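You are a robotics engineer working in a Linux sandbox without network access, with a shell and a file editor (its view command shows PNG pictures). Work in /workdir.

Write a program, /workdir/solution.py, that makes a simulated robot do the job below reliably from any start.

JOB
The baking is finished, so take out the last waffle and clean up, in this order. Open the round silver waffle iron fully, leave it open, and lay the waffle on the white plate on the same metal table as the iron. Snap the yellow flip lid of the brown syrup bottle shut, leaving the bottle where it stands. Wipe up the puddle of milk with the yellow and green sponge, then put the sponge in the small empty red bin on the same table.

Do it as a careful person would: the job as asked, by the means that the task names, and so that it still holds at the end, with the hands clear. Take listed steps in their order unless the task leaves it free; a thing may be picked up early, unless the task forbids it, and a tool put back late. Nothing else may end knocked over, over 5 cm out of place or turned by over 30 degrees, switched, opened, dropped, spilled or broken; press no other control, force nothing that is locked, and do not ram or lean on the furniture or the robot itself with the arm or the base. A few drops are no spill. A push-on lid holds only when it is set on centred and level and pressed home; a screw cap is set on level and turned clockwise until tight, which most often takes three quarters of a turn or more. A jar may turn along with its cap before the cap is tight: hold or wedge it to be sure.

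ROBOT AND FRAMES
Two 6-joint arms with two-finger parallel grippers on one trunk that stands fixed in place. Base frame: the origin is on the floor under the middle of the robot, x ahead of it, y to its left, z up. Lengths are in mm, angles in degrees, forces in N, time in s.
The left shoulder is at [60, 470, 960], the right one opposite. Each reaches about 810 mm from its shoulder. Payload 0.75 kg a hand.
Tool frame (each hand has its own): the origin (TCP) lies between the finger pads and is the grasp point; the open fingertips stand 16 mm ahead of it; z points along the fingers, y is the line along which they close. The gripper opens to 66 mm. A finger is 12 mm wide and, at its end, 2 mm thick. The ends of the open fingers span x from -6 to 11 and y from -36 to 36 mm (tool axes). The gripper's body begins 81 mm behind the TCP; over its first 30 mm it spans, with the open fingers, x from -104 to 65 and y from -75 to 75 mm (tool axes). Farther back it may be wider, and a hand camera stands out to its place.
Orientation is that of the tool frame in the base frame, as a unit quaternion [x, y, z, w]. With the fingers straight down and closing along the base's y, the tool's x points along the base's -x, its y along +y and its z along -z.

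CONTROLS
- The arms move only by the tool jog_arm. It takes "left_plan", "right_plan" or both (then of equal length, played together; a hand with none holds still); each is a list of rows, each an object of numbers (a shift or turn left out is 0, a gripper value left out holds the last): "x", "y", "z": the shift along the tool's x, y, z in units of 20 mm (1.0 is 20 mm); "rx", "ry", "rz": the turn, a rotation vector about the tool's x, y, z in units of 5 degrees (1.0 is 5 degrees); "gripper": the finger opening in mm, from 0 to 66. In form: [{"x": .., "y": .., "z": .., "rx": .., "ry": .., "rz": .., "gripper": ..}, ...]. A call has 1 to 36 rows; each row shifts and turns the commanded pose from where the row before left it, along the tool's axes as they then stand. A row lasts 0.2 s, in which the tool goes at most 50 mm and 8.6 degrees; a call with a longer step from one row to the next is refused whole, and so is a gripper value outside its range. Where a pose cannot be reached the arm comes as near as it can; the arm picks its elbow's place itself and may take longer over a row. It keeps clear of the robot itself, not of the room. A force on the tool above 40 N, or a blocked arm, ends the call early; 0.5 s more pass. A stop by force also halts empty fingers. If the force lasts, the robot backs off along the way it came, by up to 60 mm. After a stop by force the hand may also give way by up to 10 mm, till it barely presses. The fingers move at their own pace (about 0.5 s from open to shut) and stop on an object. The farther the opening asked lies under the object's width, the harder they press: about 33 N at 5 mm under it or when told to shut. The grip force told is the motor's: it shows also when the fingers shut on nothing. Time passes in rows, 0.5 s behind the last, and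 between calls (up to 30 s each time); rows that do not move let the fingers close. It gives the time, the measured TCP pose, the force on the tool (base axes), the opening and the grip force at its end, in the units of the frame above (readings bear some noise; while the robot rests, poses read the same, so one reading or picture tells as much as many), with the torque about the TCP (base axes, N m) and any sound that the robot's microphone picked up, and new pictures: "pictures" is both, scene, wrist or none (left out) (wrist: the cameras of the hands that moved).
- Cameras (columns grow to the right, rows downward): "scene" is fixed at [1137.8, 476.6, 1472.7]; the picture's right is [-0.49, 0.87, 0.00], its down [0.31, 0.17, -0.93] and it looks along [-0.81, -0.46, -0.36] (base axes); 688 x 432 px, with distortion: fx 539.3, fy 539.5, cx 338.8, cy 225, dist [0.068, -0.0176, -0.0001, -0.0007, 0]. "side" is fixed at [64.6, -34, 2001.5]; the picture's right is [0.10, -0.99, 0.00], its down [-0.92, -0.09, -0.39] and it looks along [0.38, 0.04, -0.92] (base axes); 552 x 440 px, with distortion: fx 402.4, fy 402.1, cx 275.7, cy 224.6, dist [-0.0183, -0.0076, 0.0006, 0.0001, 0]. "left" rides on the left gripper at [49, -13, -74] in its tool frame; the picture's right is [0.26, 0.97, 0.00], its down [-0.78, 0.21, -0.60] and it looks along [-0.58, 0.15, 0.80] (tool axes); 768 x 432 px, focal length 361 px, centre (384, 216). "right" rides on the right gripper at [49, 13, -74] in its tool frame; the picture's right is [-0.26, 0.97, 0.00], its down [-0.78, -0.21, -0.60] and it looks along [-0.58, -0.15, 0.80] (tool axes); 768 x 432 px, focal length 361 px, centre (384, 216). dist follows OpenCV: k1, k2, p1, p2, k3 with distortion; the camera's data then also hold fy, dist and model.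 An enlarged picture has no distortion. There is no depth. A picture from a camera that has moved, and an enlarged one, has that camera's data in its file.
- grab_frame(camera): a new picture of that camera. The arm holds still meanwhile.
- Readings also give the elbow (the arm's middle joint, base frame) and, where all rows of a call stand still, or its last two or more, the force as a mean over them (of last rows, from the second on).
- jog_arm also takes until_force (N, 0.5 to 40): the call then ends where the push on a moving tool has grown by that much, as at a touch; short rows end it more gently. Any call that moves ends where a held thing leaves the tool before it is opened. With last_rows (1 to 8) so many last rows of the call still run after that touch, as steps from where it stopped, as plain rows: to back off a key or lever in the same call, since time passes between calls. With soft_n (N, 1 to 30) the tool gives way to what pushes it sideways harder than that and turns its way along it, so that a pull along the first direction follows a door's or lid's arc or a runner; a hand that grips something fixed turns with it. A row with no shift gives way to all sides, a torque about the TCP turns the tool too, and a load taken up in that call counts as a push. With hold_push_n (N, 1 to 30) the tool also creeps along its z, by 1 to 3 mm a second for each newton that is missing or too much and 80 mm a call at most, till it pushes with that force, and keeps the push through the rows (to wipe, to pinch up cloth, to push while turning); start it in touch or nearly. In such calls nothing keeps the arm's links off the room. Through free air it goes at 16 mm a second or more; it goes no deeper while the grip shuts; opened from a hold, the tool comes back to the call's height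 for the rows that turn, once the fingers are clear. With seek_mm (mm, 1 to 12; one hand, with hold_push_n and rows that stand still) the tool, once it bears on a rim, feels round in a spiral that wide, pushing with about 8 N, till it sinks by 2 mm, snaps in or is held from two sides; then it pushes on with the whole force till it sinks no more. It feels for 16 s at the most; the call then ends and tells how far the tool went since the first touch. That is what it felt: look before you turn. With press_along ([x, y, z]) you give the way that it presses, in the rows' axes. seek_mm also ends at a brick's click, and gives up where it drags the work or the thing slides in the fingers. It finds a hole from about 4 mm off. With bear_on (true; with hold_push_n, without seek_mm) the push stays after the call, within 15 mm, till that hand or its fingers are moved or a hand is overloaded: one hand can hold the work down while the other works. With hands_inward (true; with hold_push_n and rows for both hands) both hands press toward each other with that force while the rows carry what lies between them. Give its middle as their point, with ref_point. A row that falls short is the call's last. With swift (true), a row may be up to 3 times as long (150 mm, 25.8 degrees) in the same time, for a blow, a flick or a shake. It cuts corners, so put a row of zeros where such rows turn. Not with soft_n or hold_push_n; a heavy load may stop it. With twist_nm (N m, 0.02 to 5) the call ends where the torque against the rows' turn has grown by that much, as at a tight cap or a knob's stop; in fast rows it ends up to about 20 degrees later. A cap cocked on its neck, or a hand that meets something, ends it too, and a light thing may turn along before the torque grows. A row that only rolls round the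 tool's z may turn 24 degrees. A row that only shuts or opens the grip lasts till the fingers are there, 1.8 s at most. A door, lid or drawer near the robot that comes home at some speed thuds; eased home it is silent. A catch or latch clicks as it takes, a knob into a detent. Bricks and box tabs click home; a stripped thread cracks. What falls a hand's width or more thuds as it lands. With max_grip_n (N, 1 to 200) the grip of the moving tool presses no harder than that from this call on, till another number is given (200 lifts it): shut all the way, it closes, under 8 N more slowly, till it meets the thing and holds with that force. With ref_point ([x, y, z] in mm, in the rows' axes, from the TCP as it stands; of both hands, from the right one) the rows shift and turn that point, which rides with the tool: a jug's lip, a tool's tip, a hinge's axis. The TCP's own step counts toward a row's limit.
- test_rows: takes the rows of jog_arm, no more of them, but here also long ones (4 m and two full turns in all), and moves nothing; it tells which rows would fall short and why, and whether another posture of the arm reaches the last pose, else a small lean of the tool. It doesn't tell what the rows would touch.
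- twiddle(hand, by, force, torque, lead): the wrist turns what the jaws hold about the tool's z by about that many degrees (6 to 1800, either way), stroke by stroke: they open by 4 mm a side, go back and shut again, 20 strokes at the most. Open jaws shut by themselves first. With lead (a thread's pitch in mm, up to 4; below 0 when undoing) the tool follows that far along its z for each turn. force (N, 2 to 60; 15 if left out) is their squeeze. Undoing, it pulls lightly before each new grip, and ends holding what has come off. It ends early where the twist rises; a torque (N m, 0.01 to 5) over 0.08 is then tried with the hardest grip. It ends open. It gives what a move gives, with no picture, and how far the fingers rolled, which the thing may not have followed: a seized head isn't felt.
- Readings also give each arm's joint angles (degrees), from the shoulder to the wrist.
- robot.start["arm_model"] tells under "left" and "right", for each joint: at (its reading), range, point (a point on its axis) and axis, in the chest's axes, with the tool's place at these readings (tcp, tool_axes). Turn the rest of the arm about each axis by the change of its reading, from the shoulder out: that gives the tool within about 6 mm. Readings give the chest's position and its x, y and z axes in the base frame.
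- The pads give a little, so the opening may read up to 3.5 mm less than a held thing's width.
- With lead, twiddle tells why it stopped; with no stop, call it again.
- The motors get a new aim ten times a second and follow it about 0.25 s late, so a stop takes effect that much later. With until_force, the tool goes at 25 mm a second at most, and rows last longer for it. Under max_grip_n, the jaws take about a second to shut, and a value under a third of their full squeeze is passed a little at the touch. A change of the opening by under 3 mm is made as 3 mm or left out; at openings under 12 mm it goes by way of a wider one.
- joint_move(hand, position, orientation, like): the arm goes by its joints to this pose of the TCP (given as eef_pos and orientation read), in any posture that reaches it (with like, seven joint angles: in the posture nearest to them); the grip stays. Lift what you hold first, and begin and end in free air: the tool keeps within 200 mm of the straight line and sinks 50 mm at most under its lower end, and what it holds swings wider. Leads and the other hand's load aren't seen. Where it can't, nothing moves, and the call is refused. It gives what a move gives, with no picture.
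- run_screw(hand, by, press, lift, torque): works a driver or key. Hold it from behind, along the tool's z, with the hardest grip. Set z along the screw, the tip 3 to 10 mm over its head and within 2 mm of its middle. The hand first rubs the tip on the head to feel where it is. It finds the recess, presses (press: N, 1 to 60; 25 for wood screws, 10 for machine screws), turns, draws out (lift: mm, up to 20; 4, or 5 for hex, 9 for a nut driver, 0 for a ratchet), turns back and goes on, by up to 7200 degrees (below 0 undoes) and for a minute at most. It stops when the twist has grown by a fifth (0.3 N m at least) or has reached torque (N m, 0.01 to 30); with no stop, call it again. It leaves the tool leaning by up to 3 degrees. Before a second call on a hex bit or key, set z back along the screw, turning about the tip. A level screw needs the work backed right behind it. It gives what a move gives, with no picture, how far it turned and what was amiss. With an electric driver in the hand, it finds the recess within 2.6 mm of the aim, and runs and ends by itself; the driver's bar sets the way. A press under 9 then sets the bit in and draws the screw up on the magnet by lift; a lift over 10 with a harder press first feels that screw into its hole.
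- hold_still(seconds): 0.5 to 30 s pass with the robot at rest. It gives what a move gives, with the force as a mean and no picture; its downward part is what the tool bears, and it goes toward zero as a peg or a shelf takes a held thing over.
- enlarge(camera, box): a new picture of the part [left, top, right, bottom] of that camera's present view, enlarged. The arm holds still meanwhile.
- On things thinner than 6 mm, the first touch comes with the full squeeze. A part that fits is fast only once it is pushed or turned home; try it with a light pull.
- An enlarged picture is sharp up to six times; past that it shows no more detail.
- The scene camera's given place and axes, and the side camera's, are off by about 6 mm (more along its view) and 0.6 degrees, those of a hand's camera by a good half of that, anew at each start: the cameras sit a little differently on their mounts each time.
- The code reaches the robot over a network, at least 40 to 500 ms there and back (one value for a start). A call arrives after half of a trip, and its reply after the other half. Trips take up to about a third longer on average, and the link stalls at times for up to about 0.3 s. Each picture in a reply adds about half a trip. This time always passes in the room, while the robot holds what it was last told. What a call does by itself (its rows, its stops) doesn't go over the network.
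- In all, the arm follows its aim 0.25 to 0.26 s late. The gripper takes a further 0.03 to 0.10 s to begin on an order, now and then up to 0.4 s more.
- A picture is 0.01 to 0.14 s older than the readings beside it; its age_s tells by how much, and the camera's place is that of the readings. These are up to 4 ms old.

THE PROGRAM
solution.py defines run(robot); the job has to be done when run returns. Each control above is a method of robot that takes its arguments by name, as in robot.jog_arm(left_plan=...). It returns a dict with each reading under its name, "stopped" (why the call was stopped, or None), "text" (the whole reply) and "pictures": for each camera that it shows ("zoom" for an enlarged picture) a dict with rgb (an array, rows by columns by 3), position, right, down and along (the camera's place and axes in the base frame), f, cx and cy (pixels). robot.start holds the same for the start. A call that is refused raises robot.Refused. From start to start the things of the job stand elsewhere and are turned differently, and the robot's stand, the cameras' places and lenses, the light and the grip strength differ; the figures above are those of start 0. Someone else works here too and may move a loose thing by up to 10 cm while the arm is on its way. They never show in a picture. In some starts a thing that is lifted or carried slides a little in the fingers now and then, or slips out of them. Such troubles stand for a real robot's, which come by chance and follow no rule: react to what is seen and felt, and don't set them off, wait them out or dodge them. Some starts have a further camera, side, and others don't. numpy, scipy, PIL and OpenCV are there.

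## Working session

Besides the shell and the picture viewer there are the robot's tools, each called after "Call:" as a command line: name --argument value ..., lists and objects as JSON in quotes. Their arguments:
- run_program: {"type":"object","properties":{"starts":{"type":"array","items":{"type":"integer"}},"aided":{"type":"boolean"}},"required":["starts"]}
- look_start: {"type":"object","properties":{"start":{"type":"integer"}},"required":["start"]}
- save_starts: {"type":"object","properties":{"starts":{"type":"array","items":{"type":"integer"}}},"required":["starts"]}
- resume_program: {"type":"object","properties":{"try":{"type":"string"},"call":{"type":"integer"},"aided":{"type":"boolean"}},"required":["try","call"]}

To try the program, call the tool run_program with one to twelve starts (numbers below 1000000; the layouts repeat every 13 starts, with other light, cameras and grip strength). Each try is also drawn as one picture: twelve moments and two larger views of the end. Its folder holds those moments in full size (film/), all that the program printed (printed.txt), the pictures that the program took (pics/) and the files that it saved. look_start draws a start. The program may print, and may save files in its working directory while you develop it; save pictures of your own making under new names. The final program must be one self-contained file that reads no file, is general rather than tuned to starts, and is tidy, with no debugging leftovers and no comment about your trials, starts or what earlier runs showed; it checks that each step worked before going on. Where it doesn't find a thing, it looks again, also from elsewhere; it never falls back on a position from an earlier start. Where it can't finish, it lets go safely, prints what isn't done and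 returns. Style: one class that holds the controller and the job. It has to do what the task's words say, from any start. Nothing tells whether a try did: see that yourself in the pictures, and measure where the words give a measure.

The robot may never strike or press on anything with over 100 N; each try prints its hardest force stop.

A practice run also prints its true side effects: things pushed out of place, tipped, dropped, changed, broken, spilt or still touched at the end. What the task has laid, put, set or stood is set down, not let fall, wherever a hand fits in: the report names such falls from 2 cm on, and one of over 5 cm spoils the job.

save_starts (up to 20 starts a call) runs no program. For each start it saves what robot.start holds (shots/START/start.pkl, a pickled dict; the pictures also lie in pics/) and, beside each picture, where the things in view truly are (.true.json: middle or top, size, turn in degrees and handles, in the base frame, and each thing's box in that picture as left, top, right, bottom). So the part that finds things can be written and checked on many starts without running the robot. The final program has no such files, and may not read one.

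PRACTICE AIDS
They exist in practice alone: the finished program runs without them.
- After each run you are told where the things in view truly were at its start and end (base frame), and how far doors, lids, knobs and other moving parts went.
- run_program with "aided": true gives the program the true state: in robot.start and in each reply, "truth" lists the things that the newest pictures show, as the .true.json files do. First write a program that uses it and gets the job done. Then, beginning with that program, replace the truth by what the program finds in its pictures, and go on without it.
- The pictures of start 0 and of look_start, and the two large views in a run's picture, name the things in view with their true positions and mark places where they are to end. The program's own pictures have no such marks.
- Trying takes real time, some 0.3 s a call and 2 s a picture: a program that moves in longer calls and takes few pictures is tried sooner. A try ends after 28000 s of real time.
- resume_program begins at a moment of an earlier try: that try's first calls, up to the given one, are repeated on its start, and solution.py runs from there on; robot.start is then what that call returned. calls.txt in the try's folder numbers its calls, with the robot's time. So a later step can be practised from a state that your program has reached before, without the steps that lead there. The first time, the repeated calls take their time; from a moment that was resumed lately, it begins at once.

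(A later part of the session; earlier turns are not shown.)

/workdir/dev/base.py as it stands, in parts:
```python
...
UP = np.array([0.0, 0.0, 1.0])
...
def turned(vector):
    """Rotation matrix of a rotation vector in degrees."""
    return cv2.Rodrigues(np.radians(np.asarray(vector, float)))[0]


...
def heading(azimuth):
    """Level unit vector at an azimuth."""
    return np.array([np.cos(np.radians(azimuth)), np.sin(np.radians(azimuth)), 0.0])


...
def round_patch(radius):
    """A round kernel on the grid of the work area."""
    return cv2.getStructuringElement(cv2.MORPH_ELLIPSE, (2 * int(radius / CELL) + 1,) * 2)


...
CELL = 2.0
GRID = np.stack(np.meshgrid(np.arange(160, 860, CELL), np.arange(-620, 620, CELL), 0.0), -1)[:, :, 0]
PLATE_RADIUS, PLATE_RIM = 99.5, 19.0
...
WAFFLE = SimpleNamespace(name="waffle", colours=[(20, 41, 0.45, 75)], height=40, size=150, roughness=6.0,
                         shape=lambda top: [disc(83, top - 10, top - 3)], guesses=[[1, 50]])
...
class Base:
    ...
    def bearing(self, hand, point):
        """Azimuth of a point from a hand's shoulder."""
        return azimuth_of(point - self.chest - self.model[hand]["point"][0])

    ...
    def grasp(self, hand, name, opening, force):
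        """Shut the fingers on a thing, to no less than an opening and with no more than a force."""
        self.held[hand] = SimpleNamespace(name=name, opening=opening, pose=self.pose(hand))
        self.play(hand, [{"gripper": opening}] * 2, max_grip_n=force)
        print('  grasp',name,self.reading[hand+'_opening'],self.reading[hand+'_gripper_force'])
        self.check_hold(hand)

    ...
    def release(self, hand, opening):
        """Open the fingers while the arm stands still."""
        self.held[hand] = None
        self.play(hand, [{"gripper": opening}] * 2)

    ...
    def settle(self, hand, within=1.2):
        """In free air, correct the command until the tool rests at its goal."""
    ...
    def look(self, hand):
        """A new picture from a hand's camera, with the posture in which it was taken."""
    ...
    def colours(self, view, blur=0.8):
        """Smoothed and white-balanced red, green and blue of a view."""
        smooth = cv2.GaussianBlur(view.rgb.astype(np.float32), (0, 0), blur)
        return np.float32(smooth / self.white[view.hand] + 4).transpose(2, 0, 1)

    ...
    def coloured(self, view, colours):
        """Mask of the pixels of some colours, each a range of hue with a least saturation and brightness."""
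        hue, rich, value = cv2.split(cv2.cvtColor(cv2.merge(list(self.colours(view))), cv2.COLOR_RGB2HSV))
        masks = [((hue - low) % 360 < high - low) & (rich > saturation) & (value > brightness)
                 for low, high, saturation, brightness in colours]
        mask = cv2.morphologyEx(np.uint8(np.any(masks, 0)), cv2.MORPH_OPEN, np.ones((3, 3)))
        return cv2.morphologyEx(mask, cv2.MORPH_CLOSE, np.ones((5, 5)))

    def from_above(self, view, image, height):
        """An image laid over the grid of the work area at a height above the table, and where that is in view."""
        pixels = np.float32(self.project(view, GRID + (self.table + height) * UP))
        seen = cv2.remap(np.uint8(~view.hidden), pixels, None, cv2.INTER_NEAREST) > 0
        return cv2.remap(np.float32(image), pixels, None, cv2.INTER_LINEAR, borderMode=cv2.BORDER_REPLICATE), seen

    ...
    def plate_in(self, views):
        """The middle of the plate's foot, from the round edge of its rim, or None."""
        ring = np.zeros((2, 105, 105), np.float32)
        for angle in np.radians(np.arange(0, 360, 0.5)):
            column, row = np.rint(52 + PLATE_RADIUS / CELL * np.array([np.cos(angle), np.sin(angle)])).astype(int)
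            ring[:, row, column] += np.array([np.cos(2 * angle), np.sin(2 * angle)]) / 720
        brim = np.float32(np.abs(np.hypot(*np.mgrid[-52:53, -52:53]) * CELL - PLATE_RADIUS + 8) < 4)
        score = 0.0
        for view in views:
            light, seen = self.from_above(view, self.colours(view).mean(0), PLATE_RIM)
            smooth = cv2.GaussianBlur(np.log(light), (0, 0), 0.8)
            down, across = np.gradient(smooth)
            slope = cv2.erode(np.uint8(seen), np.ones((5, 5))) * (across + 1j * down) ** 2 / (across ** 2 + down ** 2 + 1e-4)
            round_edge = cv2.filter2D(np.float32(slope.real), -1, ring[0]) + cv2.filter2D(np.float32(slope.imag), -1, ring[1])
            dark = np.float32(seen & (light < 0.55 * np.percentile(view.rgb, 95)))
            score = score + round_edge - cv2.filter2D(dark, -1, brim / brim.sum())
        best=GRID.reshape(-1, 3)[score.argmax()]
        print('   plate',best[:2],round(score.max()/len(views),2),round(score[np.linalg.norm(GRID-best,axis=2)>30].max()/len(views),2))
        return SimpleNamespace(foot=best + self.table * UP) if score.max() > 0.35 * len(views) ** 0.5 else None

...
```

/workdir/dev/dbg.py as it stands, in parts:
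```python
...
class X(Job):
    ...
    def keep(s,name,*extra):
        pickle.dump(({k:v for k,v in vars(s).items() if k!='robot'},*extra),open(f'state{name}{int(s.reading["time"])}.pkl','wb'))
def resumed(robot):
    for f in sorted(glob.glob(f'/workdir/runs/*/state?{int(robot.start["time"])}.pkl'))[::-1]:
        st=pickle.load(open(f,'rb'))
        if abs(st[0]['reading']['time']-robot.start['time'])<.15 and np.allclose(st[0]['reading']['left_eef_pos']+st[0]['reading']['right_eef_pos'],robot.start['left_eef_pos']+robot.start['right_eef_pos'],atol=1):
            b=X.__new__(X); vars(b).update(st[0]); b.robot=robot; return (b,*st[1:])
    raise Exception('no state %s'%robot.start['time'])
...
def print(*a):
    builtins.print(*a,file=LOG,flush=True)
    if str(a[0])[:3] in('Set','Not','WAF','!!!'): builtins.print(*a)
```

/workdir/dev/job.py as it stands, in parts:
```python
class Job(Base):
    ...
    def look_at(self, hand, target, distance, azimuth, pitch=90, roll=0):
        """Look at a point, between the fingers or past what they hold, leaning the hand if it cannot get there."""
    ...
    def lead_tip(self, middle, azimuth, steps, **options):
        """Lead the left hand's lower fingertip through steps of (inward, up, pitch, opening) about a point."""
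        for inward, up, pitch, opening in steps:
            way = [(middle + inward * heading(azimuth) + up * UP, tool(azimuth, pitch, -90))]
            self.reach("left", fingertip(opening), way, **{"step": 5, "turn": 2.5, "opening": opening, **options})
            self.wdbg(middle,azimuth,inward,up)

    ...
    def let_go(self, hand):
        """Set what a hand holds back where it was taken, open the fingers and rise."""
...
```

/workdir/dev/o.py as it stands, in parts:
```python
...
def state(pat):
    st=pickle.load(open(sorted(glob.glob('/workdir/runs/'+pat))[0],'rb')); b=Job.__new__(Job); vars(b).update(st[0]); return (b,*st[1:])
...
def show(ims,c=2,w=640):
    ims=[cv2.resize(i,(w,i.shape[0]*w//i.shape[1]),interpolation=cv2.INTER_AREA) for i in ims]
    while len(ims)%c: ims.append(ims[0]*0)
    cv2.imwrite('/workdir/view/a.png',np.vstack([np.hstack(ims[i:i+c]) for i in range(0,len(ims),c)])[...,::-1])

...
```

View /workdir/view/a.png

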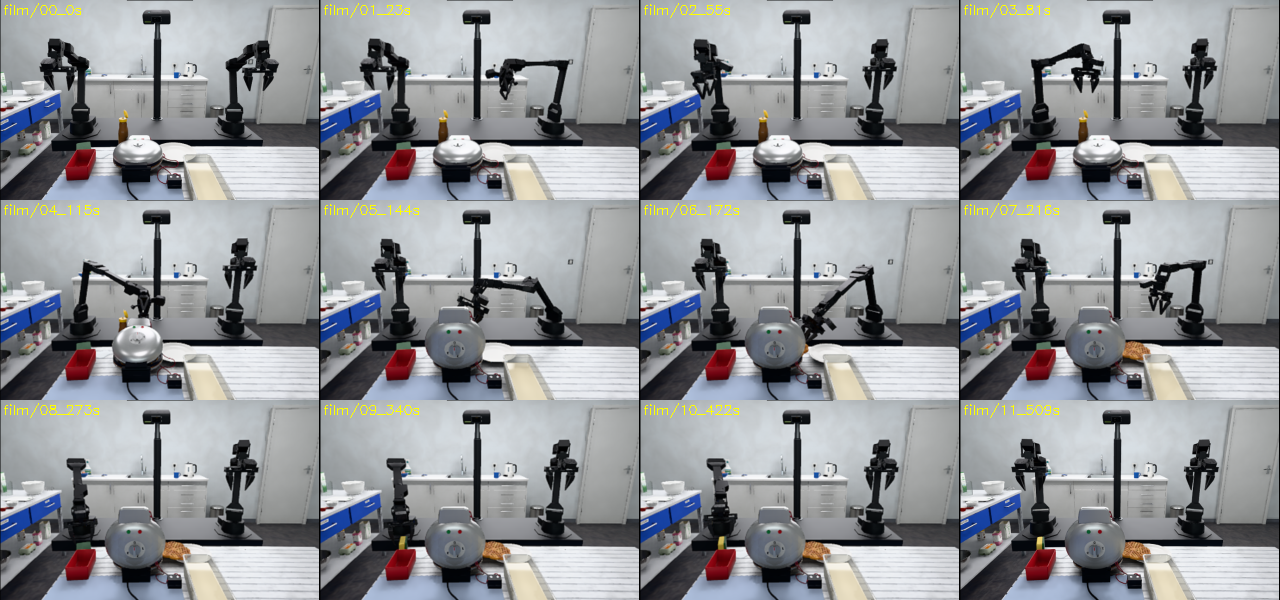

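```bash
cd /workdir && cat >> dev/base.py <<'E'

    def waffle_top_in(self, views):
        """Points of the waffle's top, each at the height at which the views agree best on its pattern."""
        patterns = []
        for view in views:
            light = np.log(self.colours(view, 1.0)[1])
            pattern = np.clip(light - cv2.GaussianBlur(light, (0, 0), 12), -0.3, 0.3)
            patterns.append(np.dstack([pattern, self.coloured(view, WAFFLE.colours)]))
        heights, misfits, covered = np.arange(8, 84, 2), [], []
        for height in heights:
            layers = np.array([self.from_above(view, pattern, height)[0] for view, pattern in zip(views, patterns)])
            share = layers[..., 1].mean(0)
            misfit = share * layers[..., 0].var(0) + 0.05 * layers[..., 1].var(0)
            misfits.append((cv2.GaussianBlur(misfit, (0, 0), 4) + 1e-3) / (cv2.GaussianBlur(share, (0, 0), 4) + 1e-3))
            covered.append(share > 0.9)
        best = np.argmin(misfits, 0)
        top = cv2.morphologyEx(np.uint8(np.choose(best, covered)), cv2.MORPH_OPEN, round_patch(6))
        _, labels, stats, _ = cv2.connectedComponentsWithStats(top)
        self.dbg=heights[best]*top
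        top = labels == 1 + np.argmax(np.r_[stats[1:, 4], 0])
        return GRID[top] + np.outer(self.table + heights[best[top]], UP)
E
cat > /tmp/t.py <<'E'
exec(open('/workdir/dev/o.py').read())
import time
ims=[];ims2=[]
for f in ['039_start104/stateL*','039_start105/stateL*','039_start104/stateW*','039_start108/stateW*']:
    s,V,*_=state(f); t=time.time(); P=s.waffle_top_in(V); print(len(P)*4,P.mean(0),np.percentile(P[:,2]-s.table,[2,20,50,80,98]),time.time()-t)
    i,j=int((P.mean(0)[1]+620)/2),int((P.mean(0)[0]-160)/2)
    ims.append(cv2.applyColorMap(np.uint8(s.dbg[i-60:i+60,j-60:j+60]*3),cv2.COLORMAP_TURBO)[...,::-1]); ims2.append(V[0].rgb[:,168:600])
show(ims+ims2,4,300)
E
python3 /tmp/t.py
```

```text
23232 [398.9  54.3 875.5] [ 8. 20. 28. 30. 32.] 1.8998682498931885
20684 [403.2 192.3 873.5] [16. 20. 20. 24. 26.] 1.998762845993042
28096 [ 510.9 -114.2  893.1] [ 8. 22. 52. 52. 54.] 1.640993595123291
27696 [ 510.  -102.8  894. ] [ 8. 26. 52. 52. 72.] 1.6659736633300781
```

View /workdir/view/a.png

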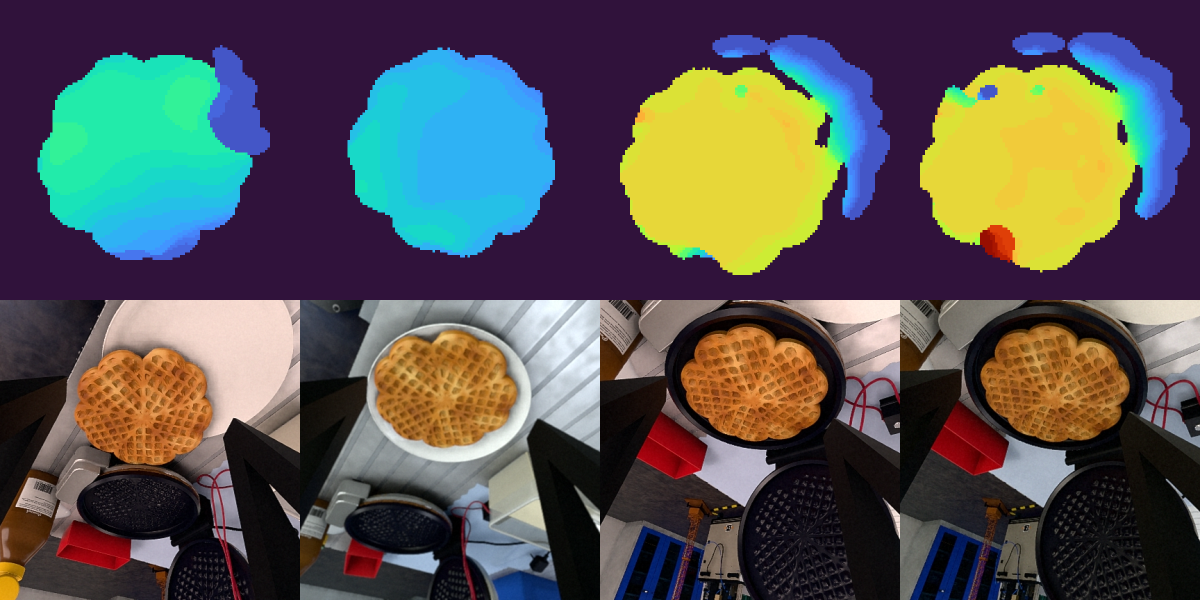

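```bash
cd /workdir && python3 - <<'E'
s=open('dev/base.py').read()
s=s[:s.index('    def waffle_top_in(')]+'''    def waffle_in(self, views):
        """The waffle's foot and the points of its top, each at the height at which the views agree on it, or None."""
        patterns = []
        for view in views:
            light, mask = np.log(self.colours(view, 1.0)[1]), np.float32(self.coloured(view, WAFFLE.colours))
            around, weight = (cv2.GaussianBlur(image, (0, 0), 8) for image in (light * mask, mask))
            patterns.append(np.dstack([mask * (light - around / (weight + 1e-6)), mask]))
        heights, scores = np.arange(8, 84, 2), []
        for height in heights:
            layers = np.array([self.from_above(view, pattern, height)[0] for view, pattern in zip(views, patterns)])
            unlike, whole = (cv2.GaussianBlur(part, (0, 0), 3.5) for part in (layers[..., 0].var(0), (layers[..., 0] ** 2).mean(0)))
            scores.append(np.dstack([1 - (unlike + 3e-4) / (whole + 3e-4), layers[..., 1].min(0)]))
        best = np.array(scores)[..., 0].argmax(0)
        score, covered = np.take_along_axis(np.array(scores), best[None, ..., None], 0)[0].transpose(2, 0, 1)
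        top = cv2.morphologyEx(np.uint8((score > 0.7) & (covered > 0.5)), cv2.MORPH_OPEN, round_patch(8))
        _, labels, stats, _ = cv2.connectedComponentsWithStats(top)
        self.dbg=heights[best]*top,score
        top = labels == 1 + np.argmax(np.r_[stats[1:, 4], 0])
        points = GRID[top] + np.outer(self.table + heights[best[top]], UP)
        print('   waffletop',len(points)*4,points.mean(0))
        return SimpleNamespace(foot=np.r_[points.mean(0)[:2], self.table], top=points) if len(points) * CELL ** 2 > 7000 else None
'''
s=s.replace('''            smooth = cv2.GaussianBlur(np.log(light), (0, 0), 0.8)
''','''            seen &= self.from_above(view, self.coloured(view, WAFFLE.colours), PLATE_RIM)[0] == 0
            smooth = cv2.GaussianBlur(np.log(light), (0, 0), 0.8)
''')
open('dev/base.py','w').write(s)
E
cat > /tmp/t.py <<'E'
exec(open('/workdir/dev/o.py').read())
import time
ims=[];ims2=[]
for f in ['039_start104/stateL*','039_start105/stateL*','039_start107/stateL*','039_start104/stateW*','039_start108/stateW*','039_start107/stateW*']:
    s,V,*_=state(f); t=time.time(); P=s.waffle_in(V).top; print(np.percentile(P[:,2]-s.table,[2,20,50,80,98]),time.time()-t); s.plate_in(V)
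    i,j=int((P.mean(0)[1]+620)/2),int((P.mean(0)[0]-160)/2)
    ims.append(cv2.applyColorMap(np.uint8(s.dbg[0][i-60:i+60,j-60:j+60]*3),cv2.COLORMAP_TURBO)[...,::-1]); ims2.append(cv2.applyColorMap(np.uint8(np.clip(s.dbg[1][i-60:i+60,j-60:j+60]*2-1,0,1)*255),cv2.COLORMAP_TURBO)[...,::-1])
show(ims+ims2,6,200)
E
python3 /tmp/t.py
cat > dev/e13.py <<'E'
def pinch(s,w,pitch,push,g,F):
    az=s.bearing('left',w.foot)-16; P=(w.top-w.foot)@turned([0,0,az]); P=P[np.abs(P[:,1])<7]; r=P[:,0].min()
    h=np.median(P[P[:,0]<r+16,2])-12; edge=w.foot+r*heading(az)+max(h,0)*UP; print('edge',r,h)
    lead=partial(s.lead_tip,edge,az)
    lead([(-10,90,pitch,40),(-8,26,pitch,40)],step=25); s.settle('left')
    lead([(-5,-2,pitch,40),(push,-2,pitch,40),(push,-2,pitch,29),(push,-2,pitch,19)],free=False)
    s.grasp('left','waffle',g,F)
    lead([(push+3,20,42,g)]); lead([(push+12,70,42,g),(push+35,150,42,g)],step=10)
def lay(s,plate,g,out):
    lead = partial(s.lead_tip, plate, s.bearing("left", plate) - 18)
    lead([(a-out,b+c*out,42,g) for a,b,c in ((2,170,1),(2,125,1),(-18,95,.7),(-42,60,.3),(-53,30,0),(-53,21,0))], step=9)
    s.release("left", 18)
    lead([(-57-out, 15, 50, 34), (-84, 20, 62, 34), (-98, 29, 62, 34), (-115, 70, 55, 34)], free=False)
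    lead([(-120, 150, 60, 66)], step=25)
def run(robot):
    s,V=resumed(robot); s.W=1
    w=s.waffle_in(V); plate=np.array([408,132,s.table])
    for k,(pitch,push,g,F,dest) in enumerate(((45,8,0,5,plate),(45,8,0,5,plate+[10,200,0]),(45,8,0,5,plate+[0,80,0]),(50,8,0,5,plate),(55,8,0,5,plate))):
      try:
        print('---',pitch,push,g,F)
        pinch(s,w,pitch,push,g,F)
        if not hasattr(s,'pv'):
            s.pv=[]
            for a,b,p in ((2,185,42),(50,200,42),(60,220,60),(2,230,70)):
                with suppress(Setback): s.lead_tip(plate,s.bearing('left',plate)-18,[(a,b,p,g)],step=12,turn=4); s.pv.append(s.look('left'))
            s.keep('P',s.pv)
        lay(s,dest,g,20)
      except Setback as e:
        print('Setback',e); s.let_go('left'); dest=w.foot
      b=s.bearing('left',dest)
      V=[s.look_at('left',dest,*st) for st in ((330,b-25,80),(330,b+30,85))]; w=s.waffle_in(V); s.keep('L',V)
E
dev/mk e13
```

```text
   waffletop 21012 [392.   57.3 878.4]
[18. 24. 30. 30. 32.] 1.6821064949035645
   plate [406. 134.] 0.38 0.12
   waffletop 20040 [402.5 193.4 874.2]
[20. 20. 22. 24. 28.] 1.4575128555297852
   plate [414. 186.] 0.81 0.22
   waffletop 20688 [408.  189.8 870.4]
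[18. 18. 20. 20. 22.] 1.6604809761047363
   plate [410. 190.] 0.83 0.21
   waffletop 20932 [ 490.6 -100.9  902.5]
[48. 52. 52. 52. 54.] 1.2670717239379883
   plate [392.  72.] 0.15 0.11
   waffletop 20232 [489.8 -92.1 902.6]
[48. 52. 52. 54. 54.] 1.1145100593566895
   plate [394.  82.] 0.14 0.09
   waffletop 21104 [ 493.4 -100.   901.9]
[46. 50. 52. 52. 52.] 1.0695099830627441
   plate [ 666. -272.] 0.16 0.1
```

View /workdir/view/a.png

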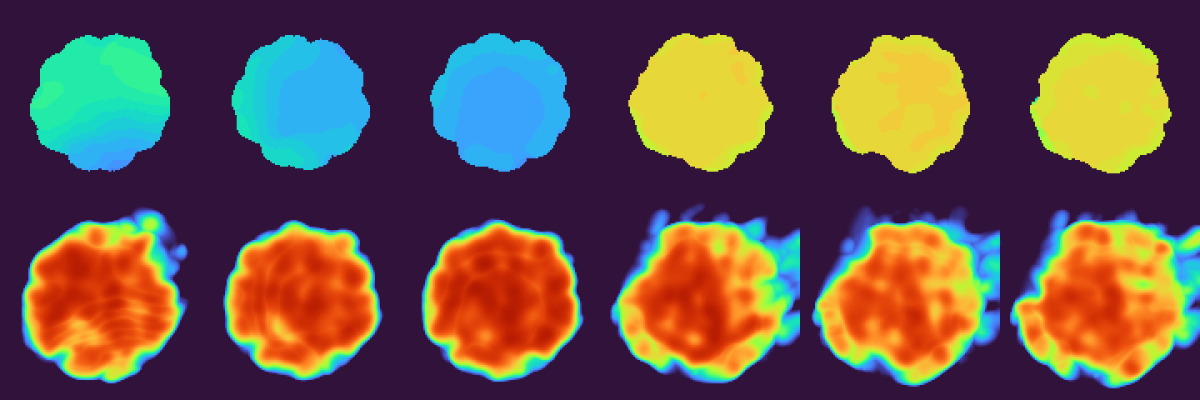

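Call:
resume_program --try "039_start104" --call 136 --aided true

```text
start 104: the program ran to its end; ended at 472 s after 182 calls; force stops 3, the hardest at 40 N; side effects: sponge was laid on the spill, not wiped over it; picture: runs/044_start104/film.png
truly, at the start (base frame, mm): waffle iron lid middle [480.0, -100.0, 925.0], turned to -0.0 degrees (shut 0.0, open 100.0); side plate middle [395.0, 70.0, 860.0], turned -90.0 degrees; maple flavour bottle flip lid middle [340.0, -164.0, 1037.0], turned to 70.0 degrees (shut 0.0, open 150.0); sponge middle [356.0, -369.0, 866.0]; red bin top [514.0, -327.0, 854.0], turned -87.0 degrees; maple flavour bottle middle [340.0, -180.0, 933.0], turned 0.0 degrees; small bin middle [514.0, -327.0, 878.0], turned -87.0 degrees
truly, at the end (base frame, mm): waffle iron lid middle [647.0, -99.0, 1028.0], turned to 100.0 degrees (shut 0.0, open 100.0); waffle middle [423.0, 338.0, 857.0]; side plate middle [413.0, 132.0, 860.0], turned -91.0 degrees; maple flavour bottle flip lid middle [340.0, -164.0, 1037.0], turned to 70.0 degrees (shut 0.0, open 150.0); sponge middle [356.0, -369.0, 866.0]; red bin top [514.0, -327.0, 854.0], turned -87.0 degrees; maple flavour bottle middle [340.0, -180.0, 933.0], turned 0.0 degrees; small bin middle [514.0, -327.0, 878.0], turned -87.0 degrees; rear pull cord middle [611.0, -7.0, 959.0]; front pull cord middle [610.0, -21.0, 958.0]
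truly, parts that move: waffle iron lid turns from 0 (shut) to 100 (open) degrees: -0 at the start, -0 to 100 on the way, 100 at the end; maple flavour bottle flip lid turns from 0 (shut) to 150 (open) degrees: 70 at the start, 70 to 70 on the way, 70 at the end; browning dial turns from 0 (shut) to 240 (open) degrees: 0 at the start, 0 to 0 on the way, 0 at the end; control cabinet door turns from 0 (shut) to 115 (open) degrees: 0 at the start, 0 to 0 on the way, 0 at the end; cabinet latch turns from 0 (shut) to 90 (open) degrees: -0 at the start, -0 to -0 on the way, -0 at the end
Setback the left arm was stopped
Setback the left arm was stopped
Setback the left arm was stopped
```

```bash
cd /workdir && sed 's/stopped in row.*comman//; s/\.0\b//g; s/\[48[0-9], -[0-9]*, 876\]//; s/None//g; s/,//g' runs/044*/log.txt | tr -s ' ' | grep -v "^W -\(70\|84\|98\|115\|42\|18\|10\) \|^W 2 125\|^W -53 30" | head -n 90
```

```text
 waffletop 21012 [392. 57.3 878.4]
--- 45 8 0 5
edge -83.42258062477042 8
W -8 26 r -8 z 22 41.1 0.1 [395 59 874] 886 [410 137 860]
W -5 -2 r -4 z -3 41.1 0 [397 59 874] 886 [410 137 860]
W 8 -2 r 8 z -3 41.1 0.2 [402 57 873] 885 [416 129 860]
W 8 -2 r 11 z -3 31.1 0.1 [402 56 873] 885 [416 128 860]
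W 8 -2 r 11 z -2 16.6 0 [402 57 873] 886 [416 129 860]
 grasp waffle 6.3 7.4
W 11 20 r 9 z 18 5.5 4.9 [400 63 876] 887 [416 129 860]
W 20 70 r 18 z 67 5.2 3.3 [399 63 892] 937 [416 129 860]
W 43 150 r 42 z 148 3.3 6.8 [398 68 945] 1018 [416 129 860]
W 2 185 r -1 z 181 3.3 7.3 [428 115 966] 1044 [416 129 860]
W 50 200 r 49 z 192 3.3 7 [450 69 976] 1053 [416 129 860]
W 60 220 r 59 z 211 3.3 6.2 [452 68 993] 1074 [416 129 860]
W 2 230 r -0 z 227 3.3 6.4 [424 126 1007] 1089 [416 129 860]
W -38 109 r -39 z 106 3.3 6.5 [427 127 912] 967 [416 129 860]
W -62 66 r -63 z 61 3.3 7.3 [416 143 877] 922 [416 129 860]
W -73 30 r -74 z 25 3.3 6.6 [418 142 867] 886 [416 129 860]
W -73 21 r -75 z 17 3.3 7.1 [418 142 866] 879 [416 129 860]
W -77 15 r -75 z 15 34 0.5 [416 144 866] 881 [412 134 860]
W -120 150 r -121 z 147 65.9 0 [415 145 866] 878 [412 134 860]
 waffletop 20560 [411.8 144.9 870.8]
--- 45 8 0 5
edge -77.64317498064105 10
W -8 26 r -7 z 25 38.9 0 [415 145 866] 878 [412 134 860]
W -5 -2 r -3 z -3 38.9 0 [413 148 874] 895 [410 137 870]
W 8 -2 r 9 z -1 38.5 0 [414 142 870] 883 [411 131 864]
W 8 -2 r 12 z 0 27.8 0.1 [416 141 868] 880 [412 131 862]
W 8 -2 r 12 z 0 20 0 [416 142 869] 881 [413 132 863]
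 grasp waffle 5.5 6.7
W 11 20 r 9 z 17 5.5 6.2 [414 148 869] 892 [413 132 860]
W 20 70 r 19 z 69 5.2 5.6 [415 147 896] 944 [413 132 860]
W 43 150 r 41 z 147 5.2 5.5 [414 151 951] 1023 [413 132 860]
W -38 109 r -39 z 105 5.2 6 [430 332 908] 970 [413 132 860]
W -62 66 r -63 z 61 5.2 5.6 [421 338 880] 926 [413 132 860]
W -73 30 r -75 z 26 5.2 5.8 [418 342 863] 891 [413 132 860]
W -73 21 r -75 z 16 5.2 5.6 [418 342 859] 881 [413 132 860]
W -77 15 r -75 z 15 34 0.1 [423 338 859] 876 [413 132 860]
W -120 150 r -119 z 150 65.9 0 [423 338 857] 865 [413 132 860]
 waffletop 20480 [417. 337.1 862.1]
--- 45 8 0 5
edge -77.70652297264034 -2
W -8 26 r -8 z 26 39.2 0 [423 338 857] 865 [413 132 860]
W -5 -2 r -3 z -2 38.9 0 [423 338 857] 865 [413 132 860]
STOP stopped in row 3 (left hand): the force on the tool passed its limit a 38.9 0.1 389.2
Setback the left arm was stopped
 waffletop 20692 [417.6 336.8 862.2]
--- 50 8 0 5
edge -78.35667281383374 -2
W -8 26 r -9 z 25 38.9 0.1 [423 338 857] 865 [413 132 860]
W -5 -2 r -5 z -2 38.9 0.1 [423 338 857] 865 [413 132 860]
STOP stopped in row 3 (left hand): the force on the tool passed its limit a 38.9 0.1 422
Setback the left arm was stopped
 waffletop 20320 [416.3 337. 863.4]
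--- 55 8 0 5
edge -77.55866487598391 0
W -8 26 r -9 z 24 38.9 0 [423 338 857] 865 [413 132 860]
W -5 -2 r -6 z -2 39.2 0.9 [423 338 857] 865 [413 132 860]
STOP stopped in row 3 (left hand): the force on the tool passed its limit a 39.2 0.5 454.4
Setback the left arm was stopped
 waffletop 20616 [417.2 337. 862. ]
```

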